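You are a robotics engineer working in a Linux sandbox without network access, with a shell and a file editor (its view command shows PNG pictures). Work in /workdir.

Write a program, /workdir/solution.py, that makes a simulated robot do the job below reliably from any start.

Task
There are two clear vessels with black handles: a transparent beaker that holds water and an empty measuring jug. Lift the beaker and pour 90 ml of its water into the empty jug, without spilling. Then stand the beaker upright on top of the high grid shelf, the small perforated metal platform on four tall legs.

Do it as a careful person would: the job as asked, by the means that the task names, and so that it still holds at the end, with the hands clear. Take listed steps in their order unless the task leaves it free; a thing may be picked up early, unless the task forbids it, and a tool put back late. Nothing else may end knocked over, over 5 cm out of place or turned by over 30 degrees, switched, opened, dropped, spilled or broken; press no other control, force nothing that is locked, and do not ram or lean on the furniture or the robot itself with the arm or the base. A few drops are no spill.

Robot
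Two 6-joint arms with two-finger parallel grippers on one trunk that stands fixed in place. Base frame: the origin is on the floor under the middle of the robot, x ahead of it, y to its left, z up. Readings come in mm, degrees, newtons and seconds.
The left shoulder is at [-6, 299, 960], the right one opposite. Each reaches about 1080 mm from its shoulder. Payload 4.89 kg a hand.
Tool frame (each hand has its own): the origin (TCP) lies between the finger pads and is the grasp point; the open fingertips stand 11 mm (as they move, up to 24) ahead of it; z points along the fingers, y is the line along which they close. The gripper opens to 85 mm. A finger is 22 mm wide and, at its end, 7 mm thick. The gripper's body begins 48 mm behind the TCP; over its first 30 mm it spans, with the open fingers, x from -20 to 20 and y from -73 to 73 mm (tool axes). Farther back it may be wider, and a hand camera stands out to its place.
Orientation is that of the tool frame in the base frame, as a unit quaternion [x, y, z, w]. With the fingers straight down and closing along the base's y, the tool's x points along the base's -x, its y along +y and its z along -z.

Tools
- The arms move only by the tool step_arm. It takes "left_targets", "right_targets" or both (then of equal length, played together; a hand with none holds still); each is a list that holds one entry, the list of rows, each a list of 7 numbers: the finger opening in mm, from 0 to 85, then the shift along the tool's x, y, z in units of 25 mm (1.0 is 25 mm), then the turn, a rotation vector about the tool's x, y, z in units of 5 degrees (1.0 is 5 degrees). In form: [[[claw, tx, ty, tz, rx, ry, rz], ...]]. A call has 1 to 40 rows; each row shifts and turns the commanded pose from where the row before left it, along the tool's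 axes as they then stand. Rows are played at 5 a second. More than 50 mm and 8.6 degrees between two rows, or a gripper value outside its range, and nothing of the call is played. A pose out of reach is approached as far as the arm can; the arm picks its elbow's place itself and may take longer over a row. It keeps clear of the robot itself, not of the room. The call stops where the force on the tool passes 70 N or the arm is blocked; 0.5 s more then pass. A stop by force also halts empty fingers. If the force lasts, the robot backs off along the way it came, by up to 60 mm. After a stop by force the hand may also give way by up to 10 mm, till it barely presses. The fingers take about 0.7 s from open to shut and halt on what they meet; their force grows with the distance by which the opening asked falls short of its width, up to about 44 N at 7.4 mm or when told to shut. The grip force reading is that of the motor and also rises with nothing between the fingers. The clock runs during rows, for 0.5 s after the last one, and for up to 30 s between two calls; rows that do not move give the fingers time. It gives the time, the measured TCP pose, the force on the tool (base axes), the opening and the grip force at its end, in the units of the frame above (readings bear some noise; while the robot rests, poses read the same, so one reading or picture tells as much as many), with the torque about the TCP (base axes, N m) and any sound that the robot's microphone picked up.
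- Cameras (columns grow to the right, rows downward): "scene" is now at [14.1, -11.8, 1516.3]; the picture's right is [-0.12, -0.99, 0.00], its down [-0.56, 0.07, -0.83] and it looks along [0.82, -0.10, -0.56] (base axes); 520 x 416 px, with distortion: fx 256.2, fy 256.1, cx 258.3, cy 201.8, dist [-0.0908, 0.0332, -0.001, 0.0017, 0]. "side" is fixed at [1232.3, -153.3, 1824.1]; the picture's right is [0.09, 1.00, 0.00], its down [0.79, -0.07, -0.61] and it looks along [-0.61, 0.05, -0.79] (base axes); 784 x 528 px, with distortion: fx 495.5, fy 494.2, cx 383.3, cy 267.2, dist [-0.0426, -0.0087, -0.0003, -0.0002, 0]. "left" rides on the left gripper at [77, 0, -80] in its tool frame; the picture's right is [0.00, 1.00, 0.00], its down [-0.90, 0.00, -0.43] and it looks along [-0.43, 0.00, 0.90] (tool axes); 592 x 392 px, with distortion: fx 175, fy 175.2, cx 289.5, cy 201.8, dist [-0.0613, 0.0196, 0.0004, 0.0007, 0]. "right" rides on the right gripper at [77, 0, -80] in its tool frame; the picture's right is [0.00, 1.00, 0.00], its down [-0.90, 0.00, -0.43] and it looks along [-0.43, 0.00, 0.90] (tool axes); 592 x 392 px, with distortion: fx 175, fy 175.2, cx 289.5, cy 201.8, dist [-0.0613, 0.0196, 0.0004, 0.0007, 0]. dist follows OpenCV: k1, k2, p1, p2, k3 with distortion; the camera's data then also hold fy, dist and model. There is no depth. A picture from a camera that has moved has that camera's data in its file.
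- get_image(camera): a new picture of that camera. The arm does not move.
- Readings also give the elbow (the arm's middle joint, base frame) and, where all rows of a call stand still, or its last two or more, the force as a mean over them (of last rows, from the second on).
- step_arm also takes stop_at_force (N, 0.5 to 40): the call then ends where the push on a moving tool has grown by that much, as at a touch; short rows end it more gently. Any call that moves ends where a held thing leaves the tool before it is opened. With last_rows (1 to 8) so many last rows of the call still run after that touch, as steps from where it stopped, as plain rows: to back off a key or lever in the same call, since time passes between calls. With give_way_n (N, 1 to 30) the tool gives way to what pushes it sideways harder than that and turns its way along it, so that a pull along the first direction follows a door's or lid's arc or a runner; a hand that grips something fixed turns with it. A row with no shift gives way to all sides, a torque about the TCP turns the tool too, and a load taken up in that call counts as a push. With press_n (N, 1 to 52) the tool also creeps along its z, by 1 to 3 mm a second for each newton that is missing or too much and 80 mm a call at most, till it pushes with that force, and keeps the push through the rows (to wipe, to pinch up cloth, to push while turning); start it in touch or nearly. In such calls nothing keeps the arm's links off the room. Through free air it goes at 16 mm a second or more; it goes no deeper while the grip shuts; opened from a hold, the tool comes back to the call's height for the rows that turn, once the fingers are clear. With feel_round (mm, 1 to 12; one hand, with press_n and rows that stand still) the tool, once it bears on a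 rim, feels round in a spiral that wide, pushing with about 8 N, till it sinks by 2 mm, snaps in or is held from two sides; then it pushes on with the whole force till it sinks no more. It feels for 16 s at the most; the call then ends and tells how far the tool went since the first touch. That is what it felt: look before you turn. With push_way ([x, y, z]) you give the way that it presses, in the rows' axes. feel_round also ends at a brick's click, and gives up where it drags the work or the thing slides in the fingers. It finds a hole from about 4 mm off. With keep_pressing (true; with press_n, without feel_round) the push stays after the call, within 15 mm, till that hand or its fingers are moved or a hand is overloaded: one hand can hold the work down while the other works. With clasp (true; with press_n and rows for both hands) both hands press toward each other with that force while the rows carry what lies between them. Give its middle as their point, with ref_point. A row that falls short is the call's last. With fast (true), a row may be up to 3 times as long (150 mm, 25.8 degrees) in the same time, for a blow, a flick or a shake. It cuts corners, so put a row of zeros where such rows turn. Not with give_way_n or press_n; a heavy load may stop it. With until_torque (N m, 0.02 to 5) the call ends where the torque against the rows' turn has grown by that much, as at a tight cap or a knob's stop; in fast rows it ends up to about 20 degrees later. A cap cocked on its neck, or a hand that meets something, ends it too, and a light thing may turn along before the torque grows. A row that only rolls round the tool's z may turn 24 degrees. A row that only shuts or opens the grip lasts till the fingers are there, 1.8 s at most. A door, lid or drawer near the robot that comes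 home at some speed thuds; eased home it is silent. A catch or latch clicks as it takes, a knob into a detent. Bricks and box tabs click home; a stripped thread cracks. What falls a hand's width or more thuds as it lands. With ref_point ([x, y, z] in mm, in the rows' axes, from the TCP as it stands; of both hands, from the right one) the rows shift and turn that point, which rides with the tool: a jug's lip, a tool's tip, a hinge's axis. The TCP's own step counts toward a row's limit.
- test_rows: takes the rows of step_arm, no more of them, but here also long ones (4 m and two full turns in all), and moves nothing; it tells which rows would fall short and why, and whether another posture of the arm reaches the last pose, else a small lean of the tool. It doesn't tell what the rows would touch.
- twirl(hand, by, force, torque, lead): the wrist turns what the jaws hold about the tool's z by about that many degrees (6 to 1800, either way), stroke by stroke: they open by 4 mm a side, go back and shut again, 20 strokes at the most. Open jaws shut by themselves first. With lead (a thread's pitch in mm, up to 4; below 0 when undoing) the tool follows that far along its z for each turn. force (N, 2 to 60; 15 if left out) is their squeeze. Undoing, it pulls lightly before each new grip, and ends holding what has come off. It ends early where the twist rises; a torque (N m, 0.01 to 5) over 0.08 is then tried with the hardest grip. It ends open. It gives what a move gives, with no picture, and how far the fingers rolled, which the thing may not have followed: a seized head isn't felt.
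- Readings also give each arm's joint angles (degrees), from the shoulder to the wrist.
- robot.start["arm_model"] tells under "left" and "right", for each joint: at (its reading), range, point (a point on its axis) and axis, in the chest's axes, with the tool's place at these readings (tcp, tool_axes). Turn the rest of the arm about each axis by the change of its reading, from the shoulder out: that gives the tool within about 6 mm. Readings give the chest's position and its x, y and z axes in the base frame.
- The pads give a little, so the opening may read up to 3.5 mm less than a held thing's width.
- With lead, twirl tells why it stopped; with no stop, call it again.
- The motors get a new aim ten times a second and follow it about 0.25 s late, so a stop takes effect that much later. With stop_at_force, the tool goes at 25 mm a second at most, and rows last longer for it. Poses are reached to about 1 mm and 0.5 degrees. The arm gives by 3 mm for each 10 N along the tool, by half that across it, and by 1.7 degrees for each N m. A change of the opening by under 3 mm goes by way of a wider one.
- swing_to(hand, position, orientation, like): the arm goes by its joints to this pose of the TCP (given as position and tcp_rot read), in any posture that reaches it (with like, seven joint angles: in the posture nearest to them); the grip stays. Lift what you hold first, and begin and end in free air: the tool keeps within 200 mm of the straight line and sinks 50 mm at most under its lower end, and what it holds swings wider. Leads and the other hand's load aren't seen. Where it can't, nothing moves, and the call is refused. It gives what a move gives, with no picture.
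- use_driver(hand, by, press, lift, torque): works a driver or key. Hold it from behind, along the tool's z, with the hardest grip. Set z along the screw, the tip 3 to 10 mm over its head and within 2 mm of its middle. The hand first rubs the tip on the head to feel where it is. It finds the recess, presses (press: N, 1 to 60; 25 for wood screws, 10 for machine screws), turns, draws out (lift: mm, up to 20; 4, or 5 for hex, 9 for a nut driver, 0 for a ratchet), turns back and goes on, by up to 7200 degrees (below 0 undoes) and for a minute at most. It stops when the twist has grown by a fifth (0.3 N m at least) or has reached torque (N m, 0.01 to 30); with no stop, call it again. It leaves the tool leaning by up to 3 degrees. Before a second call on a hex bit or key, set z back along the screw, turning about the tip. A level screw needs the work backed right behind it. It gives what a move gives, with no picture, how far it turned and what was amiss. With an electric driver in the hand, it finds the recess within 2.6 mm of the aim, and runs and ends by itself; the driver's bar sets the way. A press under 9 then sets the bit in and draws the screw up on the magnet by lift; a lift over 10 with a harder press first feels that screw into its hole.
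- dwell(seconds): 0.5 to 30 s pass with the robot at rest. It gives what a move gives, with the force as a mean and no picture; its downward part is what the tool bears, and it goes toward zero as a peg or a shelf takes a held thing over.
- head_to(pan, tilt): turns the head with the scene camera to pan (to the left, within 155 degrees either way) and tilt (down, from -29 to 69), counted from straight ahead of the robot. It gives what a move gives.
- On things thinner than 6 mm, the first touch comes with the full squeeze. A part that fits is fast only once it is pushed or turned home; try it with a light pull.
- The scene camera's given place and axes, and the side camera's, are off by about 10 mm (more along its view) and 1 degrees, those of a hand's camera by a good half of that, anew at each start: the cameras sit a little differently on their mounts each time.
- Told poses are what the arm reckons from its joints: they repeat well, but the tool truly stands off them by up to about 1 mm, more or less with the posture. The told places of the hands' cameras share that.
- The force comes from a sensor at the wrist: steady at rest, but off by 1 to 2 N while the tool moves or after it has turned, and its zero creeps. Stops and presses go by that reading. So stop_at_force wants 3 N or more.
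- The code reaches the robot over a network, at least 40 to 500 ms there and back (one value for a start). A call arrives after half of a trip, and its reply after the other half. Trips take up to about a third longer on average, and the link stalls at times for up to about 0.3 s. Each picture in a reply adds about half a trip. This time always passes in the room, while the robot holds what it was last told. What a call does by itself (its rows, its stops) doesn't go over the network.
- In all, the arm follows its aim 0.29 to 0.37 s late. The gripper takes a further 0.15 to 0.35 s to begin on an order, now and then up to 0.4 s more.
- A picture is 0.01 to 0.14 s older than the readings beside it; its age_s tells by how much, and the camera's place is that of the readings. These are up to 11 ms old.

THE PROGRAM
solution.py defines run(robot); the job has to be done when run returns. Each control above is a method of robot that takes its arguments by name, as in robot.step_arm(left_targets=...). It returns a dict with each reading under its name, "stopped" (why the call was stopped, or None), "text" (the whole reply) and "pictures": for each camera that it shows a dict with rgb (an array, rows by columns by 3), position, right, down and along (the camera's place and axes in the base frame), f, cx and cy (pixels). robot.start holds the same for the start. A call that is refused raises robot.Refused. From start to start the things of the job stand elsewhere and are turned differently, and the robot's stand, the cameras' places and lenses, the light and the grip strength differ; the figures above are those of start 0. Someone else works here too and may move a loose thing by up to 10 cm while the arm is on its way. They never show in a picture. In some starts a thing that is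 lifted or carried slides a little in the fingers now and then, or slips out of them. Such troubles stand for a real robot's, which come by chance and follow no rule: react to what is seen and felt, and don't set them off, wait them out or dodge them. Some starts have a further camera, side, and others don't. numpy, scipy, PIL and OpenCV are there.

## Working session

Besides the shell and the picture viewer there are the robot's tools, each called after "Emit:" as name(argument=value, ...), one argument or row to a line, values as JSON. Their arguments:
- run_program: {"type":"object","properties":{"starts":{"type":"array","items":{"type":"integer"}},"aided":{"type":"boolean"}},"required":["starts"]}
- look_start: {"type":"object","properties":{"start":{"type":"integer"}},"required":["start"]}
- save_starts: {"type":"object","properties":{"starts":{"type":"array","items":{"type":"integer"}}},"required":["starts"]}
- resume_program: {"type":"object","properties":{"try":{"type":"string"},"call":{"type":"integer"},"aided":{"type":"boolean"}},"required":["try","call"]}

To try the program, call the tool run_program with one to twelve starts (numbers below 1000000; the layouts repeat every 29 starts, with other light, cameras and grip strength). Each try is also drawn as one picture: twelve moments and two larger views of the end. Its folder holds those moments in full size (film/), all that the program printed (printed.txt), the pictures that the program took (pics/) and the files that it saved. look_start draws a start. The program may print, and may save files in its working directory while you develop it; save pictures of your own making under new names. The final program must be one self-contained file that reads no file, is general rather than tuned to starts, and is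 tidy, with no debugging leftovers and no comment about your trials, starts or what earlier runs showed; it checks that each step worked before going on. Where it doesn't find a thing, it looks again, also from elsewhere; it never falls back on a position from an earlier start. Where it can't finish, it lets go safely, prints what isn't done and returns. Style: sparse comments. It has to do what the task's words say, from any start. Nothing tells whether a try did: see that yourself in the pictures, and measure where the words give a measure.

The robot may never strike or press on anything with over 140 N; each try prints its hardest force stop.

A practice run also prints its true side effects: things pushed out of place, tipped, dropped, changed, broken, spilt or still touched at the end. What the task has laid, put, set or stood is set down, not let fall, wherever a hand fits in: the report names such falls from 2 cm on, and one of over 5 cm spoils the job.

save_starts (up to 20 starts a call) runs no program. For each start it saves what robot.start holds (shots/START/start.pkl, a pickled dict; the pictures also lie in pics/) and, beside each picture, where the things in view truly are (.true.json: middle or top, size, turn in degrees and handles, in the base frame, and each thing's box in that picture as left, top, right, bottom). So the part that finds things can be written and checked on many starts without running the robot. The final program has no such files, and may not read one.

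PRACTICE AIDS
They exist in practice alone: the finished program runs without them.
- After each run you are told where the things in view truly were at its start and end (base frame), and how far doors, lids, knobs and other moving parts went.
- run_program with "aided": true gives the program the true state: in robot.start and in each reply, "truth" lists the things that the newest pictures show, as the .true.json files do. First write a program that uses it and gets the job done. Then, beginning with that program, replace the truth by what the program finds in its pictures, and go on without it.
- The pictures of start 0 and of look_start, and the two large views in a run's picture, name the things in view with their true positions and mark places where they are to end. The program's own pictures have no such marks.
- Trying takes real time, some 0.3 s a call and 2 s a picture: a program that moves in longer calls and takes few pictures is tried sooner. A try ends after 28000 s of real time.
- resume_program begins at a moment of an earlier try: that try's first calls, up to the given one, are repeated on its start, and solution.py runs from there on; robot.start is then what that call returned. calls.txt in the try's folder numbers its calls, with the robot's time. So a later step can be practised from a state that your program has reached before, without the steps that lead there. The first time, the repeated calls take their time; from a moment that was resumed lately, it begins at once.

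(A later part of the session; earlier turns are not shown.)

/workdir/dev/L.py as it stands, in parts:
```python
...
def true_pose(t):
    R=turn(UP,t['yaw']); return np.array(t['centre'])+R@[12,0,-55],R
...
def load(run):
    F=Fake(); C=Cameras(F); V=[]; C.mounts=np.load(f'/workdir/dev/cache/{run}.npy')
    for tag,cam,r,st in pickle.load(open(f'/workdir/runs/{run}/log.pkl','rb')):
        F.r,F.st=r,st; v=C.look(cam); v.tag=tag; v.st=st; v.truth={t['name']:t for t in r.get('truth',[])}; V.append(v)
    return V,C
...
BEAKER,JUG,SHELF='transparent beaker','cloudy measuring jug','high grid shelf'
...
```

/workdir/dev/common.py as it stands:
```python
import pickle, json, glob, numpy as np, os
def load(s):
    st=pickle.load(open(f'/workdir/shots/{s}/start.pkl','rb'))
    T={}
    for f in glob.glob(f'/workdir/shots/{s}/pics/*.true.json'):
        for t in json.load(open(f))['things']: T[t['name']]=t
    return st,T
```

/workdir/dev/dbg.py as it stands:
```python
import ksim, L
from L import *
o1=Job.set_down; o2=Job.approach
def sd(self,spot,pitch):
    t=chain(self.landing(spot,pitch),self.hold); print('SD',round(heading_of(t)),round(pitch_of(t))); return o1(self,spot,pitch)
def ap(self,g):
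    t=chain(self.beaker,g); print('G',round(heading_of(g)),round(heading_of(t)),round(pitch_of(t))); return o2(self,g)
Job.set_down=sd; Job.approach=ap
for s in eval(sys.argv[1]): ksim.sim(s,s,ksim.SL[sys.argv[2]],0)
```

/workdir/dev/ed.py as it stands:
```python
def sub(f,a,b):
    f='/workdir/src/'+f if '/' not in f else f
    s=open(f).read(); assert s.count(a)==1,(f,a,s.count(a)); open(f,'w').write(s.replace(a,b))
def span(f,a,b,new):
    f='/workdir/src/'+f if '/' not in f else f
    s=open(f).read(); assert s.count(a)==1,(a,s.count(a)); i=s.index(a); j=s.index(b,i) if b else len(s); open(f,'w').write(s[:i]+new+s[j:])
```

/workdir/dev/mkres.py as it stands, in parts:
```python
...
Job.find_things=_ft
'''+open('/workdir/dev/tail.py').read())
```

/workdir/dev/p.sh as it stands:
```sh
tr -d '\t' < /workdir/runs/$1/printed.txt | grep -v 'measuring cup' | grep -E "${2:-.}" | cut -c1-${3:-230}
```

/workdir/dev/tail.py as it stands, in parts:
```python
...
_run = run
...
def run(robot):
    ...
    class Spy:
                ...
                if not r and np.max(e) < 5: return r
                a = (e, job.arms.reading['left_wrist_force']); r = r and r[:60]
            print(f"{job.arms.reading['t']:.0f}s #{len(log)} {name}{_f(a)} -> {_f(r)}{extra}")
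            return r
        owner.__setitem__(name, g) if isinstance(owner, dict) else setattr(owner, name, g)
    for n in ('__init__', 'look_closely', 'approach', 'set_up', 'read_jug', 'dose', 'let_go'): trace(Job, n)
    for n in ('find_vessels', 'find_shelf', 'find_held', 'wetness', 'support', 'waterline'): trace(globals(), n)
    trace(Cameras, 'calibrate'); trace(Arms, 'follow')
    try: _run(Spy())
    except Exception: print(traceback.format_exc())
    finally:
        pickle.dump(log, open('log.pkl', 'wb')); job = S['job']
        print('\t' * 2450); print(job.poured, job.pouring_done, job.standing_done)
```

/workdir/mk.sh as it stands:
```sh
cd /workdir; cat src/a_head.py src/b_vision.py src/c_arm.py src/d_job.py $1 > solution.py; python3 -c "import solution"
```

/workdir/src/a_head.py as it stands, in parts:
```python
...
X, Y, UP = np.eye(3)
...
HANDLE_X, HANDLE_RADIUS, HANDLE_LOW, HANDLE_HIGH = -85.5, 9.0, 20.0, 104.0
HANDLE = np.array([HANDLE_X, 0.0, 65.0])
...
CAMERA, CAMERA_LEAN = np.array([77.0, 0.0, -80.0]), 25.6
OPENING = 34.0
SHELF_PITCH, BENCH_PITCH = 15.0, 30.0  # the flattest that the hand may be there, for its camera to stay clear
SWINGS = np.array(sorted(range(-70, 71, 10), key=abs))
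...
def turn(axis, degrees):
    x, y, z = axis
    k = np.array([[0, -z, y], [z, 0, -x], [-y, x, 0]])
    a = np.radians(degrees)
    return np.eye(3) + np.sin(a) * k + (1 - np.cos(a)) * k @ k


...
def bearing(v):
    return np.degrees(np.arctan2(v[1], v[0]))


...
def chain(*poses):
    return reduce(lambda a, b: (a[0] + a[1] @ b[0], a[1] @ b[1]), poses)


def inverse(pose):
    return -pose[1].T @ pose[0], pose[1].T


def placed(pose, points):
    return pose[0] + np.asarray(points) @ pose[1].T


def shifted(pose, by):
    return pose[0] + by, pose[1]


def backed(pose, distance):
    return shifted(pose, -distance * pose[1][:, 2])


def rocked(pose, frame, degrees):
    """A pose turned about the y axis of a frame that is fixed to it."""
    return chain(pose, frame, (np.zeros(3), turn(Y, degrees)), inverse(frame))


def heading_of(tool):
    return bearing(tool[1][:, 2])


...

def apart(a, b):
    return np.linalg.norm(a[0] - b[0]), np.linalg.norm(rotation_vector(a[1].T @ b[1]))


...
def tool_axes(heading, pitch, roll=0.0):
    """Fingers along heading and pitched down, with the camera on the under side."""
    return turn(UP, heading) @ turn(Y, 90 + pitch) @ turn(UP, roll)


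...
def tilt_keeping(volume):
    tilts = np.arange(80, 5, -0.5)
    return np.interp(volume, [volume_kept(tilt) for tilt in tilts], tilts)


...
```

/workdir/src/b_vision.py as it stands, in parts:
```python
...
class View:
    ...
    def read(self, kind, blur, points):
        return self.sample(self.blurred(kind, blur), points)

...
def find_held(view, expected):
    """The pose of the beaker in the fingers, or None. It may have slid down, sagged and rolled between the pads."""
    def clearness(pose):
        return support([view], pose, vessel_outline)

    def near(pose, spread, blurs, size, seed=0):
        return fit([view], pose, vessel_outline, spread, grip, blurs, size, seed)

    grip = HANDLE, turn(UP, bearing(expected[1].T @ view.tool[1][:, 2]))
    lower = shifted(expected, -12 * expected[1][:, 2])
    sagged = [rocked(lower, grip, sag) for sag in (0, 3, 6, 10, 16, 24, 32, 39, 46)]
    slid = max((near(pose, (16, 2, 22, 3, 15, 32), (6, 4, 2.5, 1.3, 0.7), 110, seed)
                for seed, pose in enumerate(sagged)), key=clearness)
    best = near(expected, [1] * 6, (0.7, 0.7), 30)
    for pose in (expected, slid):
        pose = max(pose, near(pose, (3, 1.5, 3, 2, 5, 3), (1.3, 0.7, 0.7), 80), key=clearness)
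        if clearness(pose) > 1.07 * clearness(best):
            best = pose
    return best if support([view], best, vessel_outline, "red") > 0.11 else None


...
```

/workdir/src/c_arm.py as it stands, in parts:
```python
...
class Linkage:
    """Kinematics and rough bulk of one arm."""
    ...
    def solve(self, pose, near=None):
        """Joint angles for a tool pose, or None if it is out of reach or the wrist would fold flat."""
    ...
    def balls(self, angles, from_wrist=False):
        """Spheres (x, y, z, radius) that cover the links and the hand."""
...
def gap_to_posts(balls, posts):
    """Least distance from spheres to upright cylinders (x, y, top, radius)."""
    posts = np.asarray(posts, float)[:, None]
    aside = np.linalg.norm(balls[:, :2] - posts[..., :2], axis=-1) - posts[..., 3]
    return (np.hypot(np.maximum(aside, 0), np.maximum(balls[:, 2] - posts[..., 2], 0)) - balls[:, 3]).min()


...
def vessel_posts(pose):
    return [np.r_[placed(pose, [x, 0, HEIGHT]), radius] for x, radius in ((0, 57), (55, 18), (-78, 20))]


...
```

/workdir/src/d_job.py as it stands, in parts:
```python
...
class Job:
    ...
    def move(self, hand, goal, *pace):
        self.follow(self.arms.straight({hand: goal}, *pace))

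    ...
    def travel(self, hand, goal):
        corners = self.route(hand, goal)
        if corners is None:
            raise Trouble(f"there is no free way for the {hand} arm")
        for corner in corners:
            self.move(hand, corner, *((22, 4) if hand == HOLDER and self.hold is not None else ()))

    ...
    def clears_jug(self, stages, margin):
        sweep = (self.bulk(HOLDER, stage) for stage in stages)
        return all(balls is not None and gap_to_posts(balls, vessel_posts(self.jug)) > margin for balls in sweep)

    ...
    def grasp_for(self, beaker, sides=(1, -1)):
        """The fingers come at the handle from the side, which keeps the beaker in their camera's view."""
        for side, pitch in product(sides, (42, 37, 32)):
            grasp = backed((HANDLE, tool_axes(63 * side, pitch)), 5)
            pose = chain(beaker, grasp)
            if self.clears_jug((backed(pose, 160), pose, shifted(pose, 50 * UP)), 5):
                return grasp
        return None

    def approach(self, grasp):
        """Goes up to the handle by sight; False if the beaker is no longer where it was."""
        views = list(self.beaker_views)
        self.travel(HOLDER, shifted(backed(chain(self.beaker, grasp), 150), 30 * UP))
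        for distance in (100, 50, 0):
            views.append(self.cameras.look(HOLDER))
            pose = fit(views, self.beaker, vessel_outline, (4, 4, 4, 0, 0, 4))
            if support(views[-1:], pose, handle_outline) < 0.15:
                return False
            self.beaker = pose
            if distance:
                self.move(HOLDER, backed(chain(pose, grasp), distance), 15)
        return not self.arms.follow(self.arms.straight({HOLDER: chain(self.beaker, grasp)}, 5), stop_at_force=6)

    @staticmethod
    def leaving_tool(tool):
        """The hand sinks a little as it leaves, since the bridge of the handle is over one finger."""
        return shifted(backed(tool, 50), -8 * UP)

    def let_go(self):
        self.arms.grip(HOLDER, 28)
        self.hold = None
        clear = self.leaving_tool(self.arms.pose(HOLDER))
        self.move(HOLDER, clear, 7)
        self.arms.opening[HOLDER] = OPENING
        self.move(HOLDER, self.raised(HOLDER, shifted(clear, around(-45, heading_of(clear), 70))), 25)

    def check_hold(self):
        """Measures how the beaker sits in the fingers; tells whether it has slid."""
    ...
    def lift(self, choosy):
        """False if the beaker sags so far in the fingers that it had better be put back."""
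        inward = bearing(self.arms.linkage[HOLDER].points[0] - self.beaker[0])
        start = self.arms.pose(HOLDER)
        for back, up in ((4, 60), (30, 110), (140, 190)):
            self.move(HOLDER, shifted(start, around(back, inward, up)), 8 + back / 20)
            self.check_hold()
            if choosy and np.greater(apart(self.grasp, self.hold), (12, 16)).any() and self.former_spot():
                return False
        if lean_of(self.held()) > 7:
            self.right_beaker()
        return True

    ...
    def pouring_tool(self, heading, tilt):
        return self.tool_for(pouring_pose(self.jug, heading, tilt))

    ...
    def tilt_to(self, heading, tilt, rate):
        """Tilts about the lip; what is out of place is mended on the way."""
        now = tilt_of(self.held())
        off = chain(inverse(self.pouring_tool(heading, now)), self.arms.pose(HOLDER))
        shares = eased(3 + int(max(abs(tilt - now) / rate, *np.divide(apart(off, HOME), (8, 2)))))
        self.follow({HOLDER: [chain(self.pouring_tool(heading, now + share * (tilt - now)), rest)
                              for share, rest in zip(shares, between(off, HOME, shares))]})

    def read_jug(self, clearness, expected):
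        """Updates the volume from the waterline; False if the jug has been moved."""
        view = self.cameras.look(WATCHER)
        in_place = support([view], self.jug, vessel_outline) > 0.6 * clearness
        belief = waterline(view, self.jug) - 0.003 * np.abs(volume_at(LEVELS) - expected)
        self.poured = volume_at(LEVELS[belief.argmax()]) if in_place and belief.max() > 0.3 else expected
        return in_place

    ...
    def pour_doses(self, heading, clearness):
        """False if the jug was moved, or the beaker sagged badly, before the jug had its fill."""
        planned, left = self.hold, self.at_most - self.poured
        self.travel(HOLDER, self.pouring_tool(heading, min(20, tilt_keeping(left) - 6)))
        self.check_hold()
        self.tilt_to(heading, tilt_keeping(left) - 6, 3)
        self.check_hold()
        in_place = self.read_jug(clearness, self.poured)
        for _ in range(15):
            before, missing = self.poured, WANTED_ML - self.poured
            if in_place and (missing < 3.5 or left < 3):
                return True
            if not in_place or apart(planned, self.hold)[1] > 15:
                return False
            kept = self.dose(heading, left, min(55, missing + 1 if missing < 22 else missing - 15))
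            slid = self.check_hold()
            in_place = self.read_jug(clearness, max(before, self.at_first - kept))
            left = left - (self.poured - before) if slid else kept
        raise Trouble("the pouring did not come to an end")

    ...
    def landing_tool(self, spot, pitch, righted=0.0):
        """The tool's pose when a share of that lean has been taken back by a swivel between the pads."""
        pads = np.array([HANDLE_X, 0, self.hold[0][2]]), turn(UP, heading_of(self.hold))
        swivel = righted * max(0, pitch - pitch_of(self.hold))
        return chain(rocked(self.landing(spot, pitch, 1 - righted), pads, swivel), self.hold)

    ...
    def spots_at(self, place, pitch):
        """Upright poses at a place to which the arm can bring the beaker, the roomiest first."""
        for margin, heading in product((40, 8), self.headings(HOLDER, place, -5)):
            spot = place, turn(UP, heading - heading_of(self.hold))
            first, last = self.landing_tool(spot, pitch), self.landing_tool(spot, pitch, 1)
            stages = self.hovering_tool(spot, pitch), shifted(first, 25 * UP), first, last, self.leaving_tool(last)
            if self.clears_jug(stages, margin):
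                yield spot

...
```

Emit:
resume_program(
  try="011_start19",
  call=35,
  aided=true,
)

```text
start 19: the program ran to its end; ended at 98 s after 12 calls; force stops 0; side effects: beaker is still touched; picture: runs/018_start19/film.png
truly, at the start (base frame, mm): transparent beaker middle [943.0, -131.0, 946.0], turned -113.0 degrees; cloudy measuring jug middle [759.0, 242.0, 915.0], turned -71.0 degrees; high grid shelf top [631.0, -352.0, 1041.0], turned 0.0 degrees
truly, at the end (base frame, mm): transparent beaker middle [828.0, -58.0, 1145.0], turned -112.0 degrees; cloudy measuring jug middle [759.0, 242.0, 915.0], turned -71.0 degrees; high grid shelf top [631.0, -352.0, 1041.0], turned 0.0 degrees; screwdriver middle [958.0, 75.0, 928.0], turned 0.0 degrees; measuring cup middle [828.0, 13.0, 882.0], turned 63.0 degrees; measuring cup middle [821.0, 8.0, 875.0], turned 63.0 degrees; measuring cup middle [691.0, 33.0, 877.0], turned 103.0 degrees; upright clamp handle middle [1181.0, -243.0, 1062.0], slid to 0.0 (shut 0.0, open -43.0)
truly, parts that move: wax paper box lid turns from 0 (shut) to 130 (open) degrees: 18.6 at the start, 18.6 to 18.6 on the way, 18.6 at the end; upright clamp handle slides from 0 (shut) to -43 (open) mm: 0 at the start, 0 to 0 on the way, 0 at the end; upright clamp screw turns from 0 (shut) to 3700 (open) degrees: 7.3 at the start, 7.3 to 7.3 on the way, 7.3 at the end; upright clamp pad slides from -58 (shut) to 42 (open) mm: 0.1 at the start, 0.1 to 0.1 on the way, 0.1 at the end
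None
[-1.5 -0.7 79.7] 64 35 lean 1 | [-5.2 -0.8 84.3] 64 17 lean 18 | [-5.8 -0.8 85.1] 63 15 lean 20 | [-5.6 -0.9 85.2] 63 14 lean 0 |
```

Emit:
resume_program(
  try="010_start2",
  call=35,
  aided=true,
)

```text
start 2: the program ran to its end; ended at 101 s after 12 calls; force stops 0; side effects: beaker is still touched; picture: runs/019_start2/film.png
truly, at the start (base frame, mm): transparent beaker middle [943.0, -81.0, 946.0], turned -113.0 degrees; cloudy measuring jug middle [631.0, 281.0, 915.0], turned 67.0 degrees; high grid shelf top [631.0, -302.0, 1041.0], turned 0.0 degrees
truly, at the end (base frame, mm): transparent beaker middle [823.0, -14.0, 1146.0], turned -114.0 degrees; cloudy measuring jug middle [631.0, 281.0, 915.0], turned 67.0 degrees; high grid shelf top [631.0, -302.0, 1041.0], turned 0.0 degrees; screwdriver middle [958.0, 125.0, 928.0], turned 0.0 degrees; measuring cup middle [828.0, 63.0, 882.0], turned 63.0 degrees; measuring cup middle [821.0, 58.0, 875.0], turned 63.0 degrees; measuring cup middle [691.0, 83.0, 877.0], turned 103.0 degrees; upright clamp handle middle [1181.0, -193.0, 1062.0], slid to 0.0 (shut 0.0, open -43.0); upright clamp screw middle [1182.0, -182.0, 986.0], turned to 7.3 degrees (shut 0.0, open 3700.0)
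truly, parts that move: wax paper box lid turns from 0 (shut) to 130 (open) degrees: 18.6 at the start, 18.6 to 18.6 on the way, 18.6 at the end; upright clamp handle slides from 0 (shut) to -43 (open) mm: 0 at the start, 0 to 0 on the way, 0 at the end; upright clamp screw turns from 0 (shut) to 3700 (open) degrees: 7.3 at the start, 7.3 to 7.3 on the way, 7.3 at the end; upright clamp pad slides from -58 (shut) to 42 (open) mm: 0.1 at the start, 0.1 to 0.1 on the way, 0.1 at the end
None
[-1.3  0.9 79.7] 63 35 lean 0 | [-6.6  1.4 85.1] 65 16 lean 19 | [-6.7  1.4 85. ] 65 16 lean 19 | [-6.1  1.4 85.1] 65 16 lean 0 |
```

```bash
cd /workdir/dev && cat > t21.py <<'EOF'
import common
from L import *
for s in range(29):
    st,T=common.load(s); lk=Linkage(st,'left'); b,j=true_pose(T[BEAKER]),true_pose(T[JUG]); out=[]
    for pitch in (20,25,30,35,40):
        P=chain(b,backed((np.array([HANDLE_X,0,81]),tool_axes(64,pitch)),-2)); g=[]
        for p in (backed(P,160),backed(P,80),P,shifted(P,50*UP)):
            a=lk.solve(p); g.append(-999 if a is None else round(gap_to_posts(lk.balls(a),vessel_posts(j))))
        out.append(min(g))
    print(s,b[0][1].round(),j[0][:2].round(),out,end=' | ' if s%2==0 else '\n')
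for pitch in (20,25,30,35):
    P=chain(b,backed((np.array([HANDLE_X,0,81]),tool_axes(64,pitch)),-2)); B=lk.balls(lk.solve(P),True); print(pitch,placed(P,CAMERA)-[0,b[0][1],0],(B[:,2]-B[:,3]).min())
EOF
python3 t21.py;  python3 mkgr.py 82 64 30 -3; cd ..; sh mk.sh dev/tail_res.py
```

```text
0 -192.0 [718. 203.] [-47, -24, -3, 18, -999] | 1 -92.0 [655. 300.] [-31, -13, 18, 39, 58]
2 -92.0 [636. 292.] [-19, 7, 26, 45, 63] | 3 -142.0 [750. 274.] [-48, -31, -7, 16, 39]
4 -92.0 [716. 280.] [-48, -30, -6, 17, 41] | 5 -192.0 [696. 177.] [-46, -19, 1, 20, -999]
6 -142.0 [771. 221.] [-50, -33, -10, 14, 36] | 7 -92.0 [703. 327.] [-30, -14, 6, 28, 51]
8 -142.0 [737. 232.] [-46, -27, -7, 16, 39] | 9 -142.0 [745. 232.] [-48, -32, -9, 14, 37]
10 -142.0 [624. 241.] [-21, 3, 20, 38, 54] | 11 -192.0 [682. 146.] [-48, -19, 10, 25, -999]
12 -142.0 [750. 241.] [-50, -33, -10, 14, 36] | 13 -142.0 [788. 219.] [-50, -33, -10, 14, 36]
14 -142.0 [740. 260.] [-46, -30, -7, 17, 41] | 15 -192.0 [691. 158.] [-48, -19, 5, 22, -999]
16 -92.0 [666. 272.] [-30, -11, 16, 36, 55] | 17 -192.0 [604. 161.] [-19, 9, 24, 35, -999]
18 -192.0 [698. 164.] [-48, -27, -5, 16, -999] | 19 -142.0 [763. 231.] [-50, -33, -9, 14, 36]
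20 -142.0 [748. 264.] [-48, -33, -8, 16, 38] | 21 -142.0 [719. 222.] [-48, -22, 0, 21, 42]
22 -142.0 [773. 235.] [-50, -33, -9, 14, 36] | 23 -192.0 [764. 182.] [-50, -34, -11, 12, -999]
24 -92.0 [789. 269.] [-50, -32, -8, 15, 38] | 25 -142.0 [758. 223.] [-50, -33, -9, 14, 36]
26 -142.0 [685. 222.] [-43, -22, -1, 19, 41] | 27 -142.0 [724. 278.] [-41, -22, -2, 21, 44]
28 -142.0 [592. 236.] [-14, 19, 36, 50, 63] | 20 [906.35 153.9  926.32] 892.1084442232565
25 [903.99 156.61 935.18] 909.2935310994811
30 [902.14 158.74 944.32] 918.8133263093825
35 [900.83 160.26 953.66] 928.5315194032084
```

Emit:
resume_program(
  try="012_start4",
  call=35,
  aided=true,
)

```text
start 4: the program ran to its end; ended at 97 s after 12 calls; force stops 0; side effects: beaker is still touched; picture: runs/020_start4/film.png
truly, at the start (base frame, mm): transparent beaker middle [943.0, -81.0, 946.0], turned -113.0 degrees; cloudy measuring jug middle [727.0, 285.0, 915.0], turned -156.0 degrees; high grid shelf top [631.0, -302.0, 1041.0], turned 0.0 degrees
truly, at the end (base frame, mm): transparent beaker middle [824.0, -12.0, 1150.0], turned -117.0 degrees; cloudy measuring jug middle [712.0, 253.0, 915.0], turned -157.0 degrees; high grid shelf top [631.0, -302.0, 1041.0], turned 0.0 degrees; screwdriver middle [958.0, 125.0, 928.0], turned 0.0 degrees; measuring cup middle [828.0, 63.0, 882.0], turned 63.0 degrees; measuring cup middle [821.0, 58.0, 875.0], turned 63.0 degrees; measuring cup middle [691.0, 83.0, 877.0], turned 103.0 degrees; upright clamp handle middle [1181.0, -193.0, 1062.0], slid to 0.0 (shut 0.0, open -43.0)
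truly, parts that move: upright clamp handle slides from 0 (shut) to -43 (open) mm: 0 at the start, 0 to 0 on the way, 0 at the end; upright clamp screw turns from 0 (shut) to 3700 (open) degrees: 7.3 at the start, 7.3 to 7.3 on the way, 7.3 at the end; upright clamp pad slides from -58 (shut) to 42 (open) mm: 0.1 at the start, 0.1 to 0.1 on the way, 0.1 at the end; wax paper box lid turns from 0 (shut) to 130 (open) degrees: 18.6 at the start, 18.6 to 18.6 on the way, 18.6 at the end
stopped in row 16 (left hand): the arm was blocked (forearm on something outside); the commanded pose is now the measured one
[-7.7 -0.7 88.3] 69 17 lean 13 | [-7.3 -1.  89.1] 70 17 lean 12 | [-7.2 -0.7 88.2] 69 17 lean 13 | [-6.8 -0.5 88.1] 69 17 lean 0 |
```

```bash
cd /workdir/dev && cat > e.py <<'EOF'
from ed import *
sub('a_head.py','OPENING = 34.0\n','OPENING, GRASP_Z = 31.0, 83.0\n')
sub('a_head.py','SHELF_PITCH, BENCH_PITCH = 15.0, 30.0','SHELF_PITCH, BENCH_PITCH = 10.0, 25.0')
sub('d_job.py','''        """The fingers come at the handle from the side, which keeps the beaker in their camera's view."""
        for side, pitch in product(sides, (42, 37, 32)):
            grasp = backed((HANDLE, tool_axes(63 * side, pitch)), 5)
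            pose = chain(beaker, grasp)
            if self.clears_jug((backed(pose, 160), pose, shifted(pose, 50 * UP)), 5):''','''        """The fingers come at the handle from the side, one of them hooked close under its bridge."""
        for side, margin, pitch in product(sides, (22, 10), (37, 39, 42, 34)):
            grasp = np.array([HANDLE_X, 0, GRASP_Z]), tool_axes(63 * side, pitch)
            pose = chain(beaker, grasp)
            if self.clears_jug([short_of(pose, 150), short_of(pose, 50), pose, shifted(pose, 30 * UP)], margin):''')
span('d_job.py','    @staticmethod\n    def leaving_tool','    def let_go(','')
sub('d_job.py','clear = self.leaving_tool(self.arms.pose(HOLDER))','clear = short_of(self.arms.pose(HOLDER), 55)')
sub('d_job.py','self.leaving_tool(last)','short_of(last, 55)')
sub('d_job.py','self.move(HOLDER, backed(chain(pose, grasp), distance), 15)','self.move(HOLDER, short_of(chain(pose, grasp), distance), 15)')
sub('d_job.py','for distance in (100, 50, 0):','for distance in (105, 55, 0):')
sub('d_job.py','shifted(backed(chain(self.beaker, grasp), 150), 30 * UP)','shifted(backed(chain(self.beaker, grasp), 155), 30 * UP)')
sub('a_head.py','''def rocked(pose''','''def short_of(grasp, distance):
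    """The way to and from the handle runs a little low, to pass under its bridge."""
    return shifted(backed(grasp, distance), -12 * UP)


def rocked(pose''')
sub('d_job.py','for back, up in ((4, 60), (30, 110), (140, 190)):','for back, up in ((10, 50), (45, 105), (140, 190)):')
sub('d_job.py','(12, 16)).any()','(16, 23)).any()')
sub('b_vision.py','''    grip = HANDLE, turn(UP, bearing(expected[1].T @ view.tool[1][:, 2]))
    lower = shifted(expected, -12 * expected[1][:, 2])''','''    grip = pads_of(chain(inverse(expected), view.tool))
    lower = shifted(expected, -5 * expected[1][:, 2])''')
sub('b_vision.py','(16, 2, 22, 3, 15, 32)','(16, 2, 15, 3, 15, 32)')
sub('a_head.py','''def apart(a, b):''','''def pads_of(hold):
    """A frame on the handle where it is held, with y across the pads."""
    return np.array([HANDLE_X, 0, hold[0][2]]), turn(UP, heading_of(hold))


def apart(a, b):''')
sub('d_job.py','''        pads = np.array([HANDLE_X, 0, self.hold[0][2]]), turn(UP, heading_of(self.hold))
''','')
sub('d_job.py','1 - righted), pads, swivel)','1 - righted), pads_of(self.hold), swivel)')
EOF
python3 e.py; python3 - <<'EOF'
import re
s=open('/workdir/dev/ksim.py').read()
s=re.sub(r"SL=\{.*\n","SL={'0':None,'1':{1:(6,12,0),3:(0,4,0),5:(1,6,3)},'2':{4:(5,15,0),7:(2,12,5),10:(0,8,0)},'3':{1:(5,20,0)},'4':{2:(5,34,14),4:(0,4,0),11:(0,4,0)},'5':{4:(5,36,14)},'6':{5:(5,36,14)},'7':{2:(5,20,0),6:(2,20,10)},'8':{11:(5,36,14)},'9':{2:(5,20,0),10:(2,25,10)},'A':{2:(3,43,26)},'B':{3:(4,26,6)}}\n",s)
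open('/workdir/dev/ksim.py','w').write(s)
EOF
(python3 dbg.py 'range(15)' 0 > k1.txt &  python3 dbg.py 'range(15,29)' 0 > k2.txt; wait); cat k1.txt k2.txt | sed -E 's/lip [^ ]+ rate [^ ]+ //' | cut -c1-230; sh kall.sh 0 0
```

```text
0 [718. 203.] 193s puts 1 arms 54(tilt_to) conv 74(pour_do) elbow 13(look_fr) fold 48(set_up) jug 23(right_b) shelf 62(let_go) | G 63 -50 37 SD -60 37  92 ml. 
1 [655. 300.] 196s puts 1 arms 54(tilt_to) conv 96(set_up) elbow 30(survey) fold 47(set_up) jug 22(right_b) shelf 62(let_go) | G 63 -50 37 SD -57 37  92 ml. 
2 [636. 292.] 197s puts 1 arms 48(right_b) conv 107(set_up) elbow 29(look_fr) fold 42(look_fr) jug 22(right_b) shelf 62(let_go) | G 63 -50 37 SD -57 37  92 ml. 
3 [750. 274.] 195s puts 1 arms 51(right_b) conv 65(pour_do) elbow 30(survey) fold 48(set_up) jug 22(right_b) shelf 62(let_go) | G 63 -50 37 SD -59 37  92 ml. 
4 [716. 280.] 194s puts 1 arms 51(right_b) conv 97(pour_do) elbow 30(survey) fold 46(set_up) jug 22(right_b) shelf 62(let_go) | G 63 -50 37 SD -57 37  92 ml. 
5 [696. 177.] 192s puts 1 arms 40(tilt_to) conv 85(pour_do) elbow 12(look_fr) fold 47(set_up) jug 23(right_b) shelf 62(let_go) | G 63 -50 37 SD -60 37  92 ml. 
6 [771. 221.] 192s puts 1 arms 48(right_b) conv 84(pour_do) elbow 30(survey) fold 47(look_fr) jug 22(right_b) shelf 50(look_fr) | G 63 -50 37 SD -59 37  92 ml. 
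7 [703. 327.] 197s puts 1 arms 50(tilt_to) conv 70(pour_do) elbow 30(survey) fold 51(tilt_to) jug 22(right_b) shelf 62(let_go) | G 63 -50 37 SD -57 37  92 ml. 
8 [737. 232.] 193s puts 1 arms 57(right_b) conv 83(pour_do) elbow 30(survey) fold 48(set_up) jug 18(pour_do) shelf 62(let_go) | G 63 -50 37 SD -59 37  92 ml. 
9 [745. 232.] 193s puts 1 arms 47(tilt_to) conv 81(pour_do) elbow 30(survey) fold 48(set_up) jug 24(pour_do) shelf 62(let_go) | G 63 -50 37 SD -59 37  92 ml. 
10 [624. 241.] 196s puts 1 arms 51(right_b) conv 104(set_up) elbow 30(survey) fold 46(set_up) jug 22(right_b) shelf 62(let_go) | G 63 -50 37 SD -59 37  92 ml. 
11 [682. 146.] 190s puts 1 arms 51(right_b) conv 93(pour_do) elbow 13(look_fr) fold 47(set_up) jug 22(right_b) shelf 62(let_go) | G 63 -50 37 SD -60 37  92 ml. 
12 [750. 241.] 193s puts 1 arms 51(right_b) conv 76(pour_do) elbow 30(survey) fold 49(set_up) jug 22(right_b) shelf 62(let_go) | G 63 -50 37 SD -59 37  92 ml. 
13 [788. 219.] 193s puts 1 arms 58(right_b) conv 85(pour_do) elbow 30(survey) fold 51(set_up) jug 19(pour_do) shelf 61(look_fr) | G 63 -50 37 SD -59 37  92 ml. 
14 [740. 260.] 195s puts 1 arms 51(right_b) conv 72(pour_do) elbow 30(survey) fold 48(set_up) jug 22(right_b) shelf 62(let_go) | G 63 -50 37 SD -59 37  92 ml. 
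15 [691. 158.] 191s puts 1 arms 51(right_b) conv 88(pour_do) elbow 13(look_fr) fold 47(set_up) jug 22(right_b) shelf 62(let_go) | G 63 -50 37 SD -60 37  92 ml. 
16 [666. 272.] 194s puts 1 arms 57(tilt_to) conv 116(set_up) elbow 30(survey) fold 49(set_up) jug 18(pour_do) shelf 62(let_go) | G 63 -50 37 SD -57 37  92 ml. 
17 [604. 161.] 193s puts 1 arms 57(right_b) conv 125(pour_do) elbow 12(look_fr) fold 47(set_up) jug 17(tilt_to) shelf 62(let_go) | G 63 -50 37 SD -60 37  92 ml. 
18 [698. 164.] 191s puts 1 arms 51(right_b) conv 85(pour_do) elbow 12(look_fr) fold 47(set_up) jug 22(right_b) shelf 62(let_go) | G 63 -50 37 SD -60 37  92 ml. 
19 [763. 231.] 193s puts 1 arms 58(right_b) conv 81(pour_do) elbow 30(survey) fold 49(set_up) jug 19(pour_do) shelf 62(let_go) | G 63 -50 37 SD -59 37  92 ml. 
20 [748. 264.] 194s puts 1 arms 51(right_b) conv 69(pour_do) elbow 30(survey) fold 48(set_up) jug 22(right_b) shelf 62(let_go) | G 63 -50 37 SD -59 37  92 ml. 
21 [719. 222.] 193s puts 1 arms 57(right_b) conv 89(pour_do) elbow 30(survey) fold 47(set_up) jug 18(pour_do) shelf 62(let_go) | G 63 -50 37 SD -59 37  92 ml. 
22 [773. 235.] 193s puts 1 arms 51(right_b) conv 78(pour_do) elbow 30(survey) fold 50(set_up) jug 22(right_b) shelf 62(let_go) | G 63 -50 37 SD -59 37  92 ml. 
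23 [764. 182.] 192s puts 1 arms 51(right_b) conv 76(pour_do) elbow 13(look_fr) fold 50(set_up) jug 22(right_b) shelf 62(let_go) | G 63 -50 37 SD -60 37  92 ml. 
24 [789. 269.] 193s puts 1 arms 58(right_b) conv 89(pour_do) elbow 30(survey) fold 50(set_up) jug 19(pour_do) shelf 56(look_fr) | G 63 -50 37 SD -57 37  92 ml. 
25 [758. 223.] 192s puts 1 arms 51(right_b) conv 82(pour_do) elbow 30(survey) fold 49(set_up) jug 22(right_b) shelf 62(let_go) | G 63 -50 37 SD -59 37  92 ml. 
26 [685. 222.] 193s puts 1 arms 52(right_b) conv 111(set_up) elbow 30(survey) fold 51(tilt_to) jug 22(right_b) shelf 62(let_go) | G 63 -50 37 SD -59 37  92 ml. 
27 [724. 278.] 195s puts 1 arms 51(right_b) conv 61(set_up) elbow 30(survey) fold 47(set_up) jug 22(right_b) shelf 62(let_go) | G 63 -50 37 SD -59 37  92 ml. 
28 [592. 236.] 196s puts 1 arms 55(tilt_to) conv 119(set_up) elbow 30(survey) fold 44(set_up) jug 19(pour_do) shelf 62(let_go) | G 63 -50 37 SD -59 37  92 ml. 
S8 2 [636. 292.] 199s puts 1 arms 25(right_b) conv 107(set_up) elbow 29(look_fr) fold 33(right_b) jug 7(tilt_to) lip -42 rate -14(look_fr) shelf 40(rock_up) |  150 ml. Not done: pouring 90 ml into the jug.
S8 5 [696. 177.] 195s puts 1 arms 34(tilt_to) conv 85(pour_do) elbow 12(look_fr) fold 30(set_dow) jug 8(tilt_to) lip -49 rate -14(approac) shelf 40(rock_up) |  150 ml. Not done: pouring 90 ml into the jug.
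S8 8 [737. 232.] 196s puts 1 arms 40(right_b) conv 83(pour_do) elbow 30(survey) fold 31(right_b) jug 17(tilt_to) lip -61 rate -14(look_fr) shelf 40(rock_up) |  150 ml. Not done: pouring 90 ml into the jug.
S8 11 [682. 146.] 193s puts 1 arms 37(right_b) conv 93(pour_do) elbow 13(look_fr) fold 30(set_dow) jug 7(tilt_to) lip -42 rate -14(look_fr) shelf 40(rock_up) |  150 ml. Not done: pouring 90 ml into the jug.
S8 14 [740. 260.] 198s puts 1 arms 39(right_b) conv 72(pour_do) elbow 30(survey) fold 31(right_b) jug 7(tilt_to) lip -42 rate -14(look_fr) shelf 40(rock_up) |  150 ml. Not done: pouring 90 ml into the jug.
S8 17 [604. 161.] 195s puts 1 arms 40(right_b) conv 125(pour_do) elbow 12(look_fr) fold 35(right_b) jug 17(tilt_to) lip -62 rate -14(approac) shelf 40(rock_up) |  150 ml. Not done: pouring 90 ml into the jug.
S8 20 [748. 264.] 198s puts 1 arms 39(right_b) conv 69(pour_do) elbow 30(survey) fold 31(right_b) jug 7(tilt_to) lip -42 rate -14(look_fr) shelf 40(rock_up) |  150 ml. Not done: pouring 90 ml into the jug.
S8 23 [764. 182.] 195s puts 1 arms 39(right_b) conv 76(pour_do) elbow 13(look_fr) fold 34(right_b) jug 7(tilt_to) lip -42 rate -14(approac) shelf 40(rock_up) |  150 ml. Not done: pouring 90 ml into the jug.
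S8 26 [685. 222.] 195s puts 1 arms 39(right_b) conv 111(set_up) elbow 30(survey) fold 41(set_dow) jug 7(tilt_to) lip -42 rate -14(look_fr) shelf 40(rock_up) |  150 ml. Not done: pouring 90 ml into the jug.
S9 0 [718. 203.] 231s puts 1 arms 34(tilt_to) conv 91(set_up) elbow 13(look_fr) fold 53(set_up) jug 13(right_b) lip -43 rate -14(approac) shelf 37(rock_up) |  121 ml. Not done: pouring 90 ml into the jug.
S9 3 [750. 274.] 233s puts 1 arms 38(tilt_to) conv 79(set_up) elbow 30(survey) fold 51(set_up) jug 13(right_b) lip -42 rate -14(look_fr) shelf 37(rock_up) |  121 ml. Not done: pouring 90 ml into the jug.
S9 6 [771. 221.] 229s puts 1 arms 60(right_b) conv 106(set_up) elbow 30(survey) fold 47(look_fr) jug 13(right_b) lip -42 rate -14(look_fr) shelf 37(rock_up) |  121 ml. Not done: pouring 90 ml into the jug.
S9 9 [745. 232.] 227s puts 1 arms 34(tilt_to) conv 112(set_up) elbow 30(survey) fold 42(set_up) jug 13(right_b) lip -42 rate -14(look_fr) shelf 37(rock_up) |  121 ml. Not done: pouring 90 ml into the jug.
S9 12 [750. 241.] 232s puts 1 arms 39(tilt_to) conv 105(set_up) elbow 30(survey) fold 51(set_up) jug 13(right_b) lip -42 rate -14(look_fr) shelf 37(rock_up) |  121 ml. Not done: pouring 90 ml into the jug.
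S9 15 [691. 158.] 228s puts 1 arms 44(tilt_to) conv 107(set_up) elbow 13(look_fr) fold 51(set_up) jug 13(right_b) lip -42 rate -14(approac) shelf 37(rock_up) |  121 ml. Not done: pouring 90 ml into the jug.
S9 18 [698. 164.] 228s puts 1 arms 44(tilt_to) conv 106(set_up) elbow 12(look_fr) fold 52(set_up) jug 13(right_b) lip -42 rate -14(approac) shelf 37(rock_up) |  121 ml. Not done: pouring 90 ml into the jug.
S9 21 [719. 222.] 230s puts 1 arms 42(tilt_to) conv 120(set_up) elbow 30(survey) fold 51(set_up) jug 20(tilt_to) lip -62 rate -14(look_fr) shelf 37(rock_up) |  121 ml. Not done: pouring 90 ml into the jug.
S9 24 [789. 269.] 231s puts 1 arms 36(tilt_to) conv 115(set_up) elbow 30(survey) fold 47(right_b) jug 13(right_b) lip -44 rate -14(look_fr) shelf 37(rock_up) |  121 ml. Not done: pouring 90 ml into the jug.
S9 27 [724. 278.] 234s puts 1 arms 39(tilt_to) conv 75(set_up) elbow 30(survey) fold 50(set_up) jug 13(right_b) lip -42 rate -14(look_fr) shelf 37(rock_up) |  121 ml. Not done: pouring 90 ml into the jug.
S0 {'arms': 47, 'conv': 61, 'elbow': 12, 'fold': 47, 'jug': 18, 'lip': -59, 'shelf': 50}
S1 {'arms': 40, 'conv': 84, 'elbow': 30, 'fold': 39, 'jug': 14, 'lip': -62, 'shelf': 46}
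S2 {'arms': 34, 'conv': 62, 'elbow': 12, 'fold': 32, 'jug': 17, 'lip': -61, 'shelf': 36}
S3 {'arms': 32, 'conv': 75, 'elbow': 12, 'fold': 47, 'jug': 20, 'lip': -62, 'shelf': 46}
S4 {'arms': 50, 'conv': 70, 'elbow': 29, 'fold': 44, 'jug': 18, 'lip': -59, 'shelf': 61}
S5 {'arms': 29, 'conv': 41, 'elbow': 12, 'fold': 21, 'jug': 24, 'lip': -62, 'shelf': 40}
S6 {'arms': 27, 'conv': 49, 'elbow': 12, 'fold': 22, 'jug': 18, 'lip': -49, 'shelf': 40}
S7 {'arms': 24, 'conv': 84, 'elbow': 30, 'fold': 39, 'jug': 20, 'lip': -60, 'shelf': 38}
S8 {'arms': 25, 'conv': 69, 'elbow': 12, 'fold': 30, 'jug': 7, 'lip': -62, 'shelf': 40}
S9 {'arms': 34, 'conv': 75, 'elbow': 12, 'fold': 42, 'jug': 13, 'lip': -62, 'shelf': 37}
```

```bash
cd /workdir/dev && cat > e.py <<'EOF'
from ed import *
span('d_job.py','        planned, left = self.hold, self.at_most - self.poured','        in_place = self.read_jug(clearness, self.poured)','''        planned, left = self.hold, self.at_most - self.poured
        self.travel(HOLDER, self.pouring_tool(heading, min(20, tilt_keeping(left) - 6)))
        if self.check_hold() and apart(planned, self.hold)[1] > 15:
            return False
        self.tilt_to(heading, tilt_keeping(left) - 6, 3)
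        self.check_hold()
''')
T='/workdir/dev/tail.py'
sub(T,"    try: _run(Spy())\n","    out = sys.stdout; sys.stdout = open('trace.txt', 'w', 1)\n    try: _run(Spy())\n")
sub(T,"print('\\t' * 2450); print(","sys.stdout = out; print(")
EOF
python3 e.py; echo 'cat /workdir/runs/$1/trace.txt /workdir/runs/$1/printed.txt 2>/dev/null | tr -d "\t" | grep -v "measuring cup" | grep -E "${2:-.}" | cut -c1-${3:-230}' > p.sh
cat > s.sh <<'EOF'
# one-line digests of all runs with a prefix
for r in /workdir/runs/$1*; do r=$(basename $r); echo "$r $(sh /workdir/dev/p.sh $r find_held 300 | sed -E 's/^([0-9]+)s.*tcp \[ *([-0-9.]+) +([-0-9.]+) +([-0-9.]+) *\] psi ([0-9]+) pitch ([-0-9.]+) moved \[([0-9.]+), ([0-9.]+).*/\1 \2 \4 \5 \6 \7 \8/' | awk 'NR==1||$6>3||$7>1.8{printf "[#%d x%.0f z%.0f psi%s p%.0f] ",NR,$2,$3,$4,$5}') ml: $(sh /workdir/dev/p.sh $r 'waterline' | sed -E 's/.*peak //' | tr '\n' ',') red $(sh /workdir/dev/p.sh $r find_held 300| sed -E 's/.* red ([0-9.]+).*/\1/' | sort -n | head -1)"; sh /workdir/dev/p.sh $r 'MOVED|Stop|slipp|Not done|Error|-> False|find_held.*None|closely.*None' | grep -v 'MOVED transp.*1096'; done
EOF
cd ..; sh mk.sh dev/tail.py
```

```text
(no output)
```

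Emit:
run_program(
  starts=[116,120,127,131,135,139],
  aided=true,
)

```text
start 116: the program ran to its end; ended at 322 s after 117 calls; force stops 0; side effects: none; picture: runs/021_start116/film.png
truly, at the start (base frame, mm): transparent beaker middle [943.0, -181.0, 946.0], turned -113.0 degrees; cloudy measuring jug middle [716.0, 191.0, 915.0], turned 79.0 degrees; high grid shelf top [631.0, -402.0, 1041.0], turned 0.0 degrees
truly, at the end (base frame, mm): transparent beaker middle [637.0, -389.0, 1096.0], turned -122.0 degrees; cloudy measuring jug middle [716.0, 191.0, 915.0], turned 79.0 degrees; high grid shelf top [631.0, -402.0, 1041.0], turned 0.0 degrees
truly, parts that move: wax paper box lid turns from 0 (shut) to 130 (open) degrees: 18.6 at the start, 18.6 to 18.6 on the way, 18.6 at the end; upright clamp handle slides from 0 (shut) to -43 (open) mm: 0 at the start, 0 to 0 on the way, 0 at the end; upright clamp screw turns from 0 (shut) to 3700 (open) degrees: 7.3 at the start, 7.3 to 7.3 on the way, 7.3 at the end; upright clamp pad slides from -58 (shut) to 42 (open) mm: 0.1 at the start, 0.1 to 0.1 on the way, 0.1 at the end
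90.47799580585608 True True

start 120: the program ran to its end; ended at 290 s after 117 calls; force stops 0; side effects: none; picture: runs/021_start120/film.png
truly, at the start (base frame, mm): transparent beaker middle [943.0, -81.0, 946.0], turned -113.0 degrees; cloudy measuring jug middle [727.0, 285.0, 915.0], turned -156.0 degrees; high grid shelf top [631.0, -302.0, 1041.0], turned 0.0 degrees
truly, at the end (base frame, mm): transparent beaker middle [637.0, -289.0, 1096.0], turned -120.0 degrees; cloudy measuring jug middle [727.0, 285.0, 915.0], turned -156.0 degrees; high grid shelf top [631.0, -302.0, 1041.0], turned 0.0 degrees
truly, parts that move: wax paper box lid turns from 0 (shut) to 130 (open) degrees: 18.6 at the start, 18.6 to 18.6 on the way, 18.6 at the end; upright clamp handle slides from 0 (shut) to -43 (open) mm: 0 at the start, 0 to 0 on the way, 0 at the end; upright clamp screw turns from 0 (shut) to 3700 (open) degrees: 7.3 at the start, 7.3 to 7.3 on the way, 7.3 at the end; upright clamp pad slides from -58 (shut) to 42 (open) mm: 0.1 at the start, 0.1 to 0.1 on the way, 0.1 at the end
91.62530165242214 True True

start 127: the program ran to its end; ended at 298 s after 129 calls; force stops 0; side effects: none; picture: runs/021_start127/film.png
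truly, at the start (base frame, mm): transparent beaker middle [943.0, -181.0, 946.0], turned -113.0 degrees; cloudy measuring jug middle [670.0, 145.0, 915.0], turned 5.0 degrees; high grid shelf top [631.0, -402.0, 1041.0], turned 0.0 degrees
truly, at the end (base frame, mm): transparent beaker middle [628.0, -386.0, 1096.0], turned -124.0 degrees; cloudy measuring jug middle [670.0, 145.0, 915.0], turned 5.0 degrees; high grid shelf top [631.0, -402.0, 1041.0], turned 0.0 degrees
truly, parts that move: wax paper box lid turns from 0 (shut) to 130 (open) degrees: 18.6 at the start, 18.6 to 18.6 on the way, 18.6 at the end; upright clamp handle slides from 0 (shut) to -43 (open) mm: 0 at the start, 0 to 0 on the way, 0 at the end; upright clamp screw turns from 0 (shut) to 3700 (open) degrees: 7.3 at the start, 7.3 to 7.3 on the way, 7.3 at the end; upright clamp pad slides from -58 (shut) to 42 (open) mm: 0.1 at the start, 0.1 to 0.1 on the way, 0.1 at the end
93.92407167547607 True True

start 131: the program ran to its end; ended at 386 s after 144 calls; force stops 0; side effects: none; picture: runs/021_start131/film.png
truly, at the start (base frame, mm): transparent beaker middle [943.0, -181.0, 946.0], turned -113.0 degrees; cloudy measuring jug middle [679.0, 159.0, 915.0], turned -3.0 degrees; high grid shelf top [631.0, -402.0, 1041.0], turned 0.0 degrees
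truly, at the end (base frame, mm): transparent beaker middle [636.0, -390.0, 1096.0], turned -121.0 degrees; cloudy measuring jug middle [628.0, 208.0, 915.0], turned -6.0 degrees; high grid shelf top [631.0, -402.0, 1041.0], turned 0.0 degrees
truly, parts that move: wax paper box lid turns from 0 (shut) to 130 (open) degrees: 18.6 at the start, 18.6 to 18.6 on the way, 18.6 at the end; upright clamp handle slides from 0 (shut) to -43 (open) mm: 0 at the start, 0 to 0 on the way, 0 at the end; upright clamp screw turns from 0 (shut) to 3700 (open) degrees: 7.3 at the start, 7.3 to 7.3 on the way, 7.3 at the end; upright clamp pad slides from -58 (shut) to 42 (open) mm: 0.1 at the start, 0.1 to 0.1 on the way, 0.1 at the end
92.77399333013979 True True

start 135: the program ran to its end; ended at 261 s after 117 calls; force stops 0; side effects: none; picture: runs/021_start135/film.png
truly, at the start (base frame, mm): transparent beaker middle [943.0, -131.0, 946.0], turned -113.0 degrees; cloudy measuring jug middle [759.0, 242.0, 915.0], turned -71.0 degrees; high grid shelf top [631.0, -352.0, 1041.0], turned 0.0 degrees
truly, at the end (base frame, mm): transparent beaker middle [636.0, -338.0, 1096.0], turned -120.0 degrees; cloudy measuring jug middle [759.0, 242.0, 915.0], turned -71.0 degrees; high grid shelf top [631.0, -352.0, 1041.0], turned 0.0 degrees
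truly, parts that move: wax paper box lid turns from 0 (shut) to 130 (open) degrees: 18.6 at the start, 18.6 to 18.6 on the way, 18.6 at the end; upright clamp handle slides from 0 (shut) to -43 (open) mm: 0 at the start, 0 to 0 on the way, 0 at the end; upright clamp screw turns from 0 (shut) to 3700 (open) degrees: 7.3 at the start, 7.3 to 7.3 on the way, 7.3 at the end; upright clamp pad slides from -58 (shut) to 42 (open) mm: 0.1 at the start, 0.1 to 0.1 on the way, 0.1 at the end
90.47799580585608 True True

start 139: the program ran to its end; ended at 260 s after 117 calls; force stops 0; side effects: none; picture: runs/021_start139/film.png
truly, at the start (base frame, mm): transparent beaker middle [943.0, -181.0, 946.0], turned -113.0 degrees; cloudy measuring jug middle [756.0, 191.0, 915.0], turned -50.0 degrees; high grid shelf top [631.0, -402.0, 1041.0], turned 0.0 degrees
truly, at the end (base frame, mm): transparent beaker middle [638.0, -392.0, 1096.0], turned -122.0 degrees; cloudy measuring jug middle [756.0, 191.0, 915.0], turned -50.0 degrees; high grid shelf top [631.0, -402.0, 1041.0], turned 0.0 degrees
truly, parts that move: wax paper box lid turns from 0 (shut) to 130 (open) degrees: 18.6 at the start, 18.6 to 18.6 on the way, 18.6 at the end; upright clamp handle slides from 0 (shut) to -43 (open) mm: 0 at the start, 0 to 0 on the way, 0 at the end; upright clamp screw turns from 0 (shut) to 3700 (open) degrees: 7.3 at the start, 7.3 to 7.3 on the way, 7.3 at the end; upright clamp pad slides from -58 (shut) to 42 (open) mm: 0.1 at the start, 0.1 to 0.1 on the way, 0.1 at the end
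91.62530165242214 True True
```

```bash
cd /workdir; sh dev/s.sh 021
```

```text
021_start116 [#1 x-1 z84 psi63 p37] [#3 x-2 z84 psi63 p34] [#4 x-2 z84 psi63 p30] [#8 x-6 z87 psi64 p27] [#13 x-6 z88 psi63 p21]  ml: 0.09 450.2ml,0.70 46.8ml,0.76 71.2ml,0.76 90.5ml, red 0.24
021_start120 [#1 x-1 z83 psi64 p37]  ml: 0.14 439.4ml,0.77 45.7ml,0.79 75.7ml,0.80 91.6ml, red 0.18
021_start127 [#1 x-1 z82 psi63 p37] [#2 x-3 z87 psi63 p17] [#4 x-4 z87 psi63 p15] [#16 x-4 z89 psi63 p10] [#17 x-4 z86 psi63 p5]  ml: 0.10 476.7ml,0.65 44.6ml,0.70 74.6ml,0.70 83.6ml,0.68 93.9ml, red 0.23
021_start131 [#1 x-1 z82 psi63 p37] [#4 x-5 z86 psi61 p25] [#17 x-5 z87 psi62 p21]  ml: 0.22 273.1ml,0.73 38.1ml,0.79 76.8ml,0.70 92.8ml, red 0.22
#32 MOVED cloudy measuring jug [679.0, 159.0, 915.0] -3.0 -> [628.0, 208.0, 915.0] -6.0
021_start135 [#1 x-0 z83 psi64 p37] [#4 x-2 z84 psi63 p32] [#5 x-2 z86 psi63 p28]  ml: 0.27 456.4ml,0.73 45.7ml,0.75 75.7ml,0.77 91.6ml, red 0.21
021_start139 [#1 x-1 z83 psi63 p37] [#3 x-2 z83 psi63 p34] [#4 x-1 z84 psi62 p30] [#14 x-3 z86 psi63 p26]  ml: 0.16 462.6ml,0.77 43.5ml,0.81 75.7ml,0.79 91.6ml, red 0.25
```

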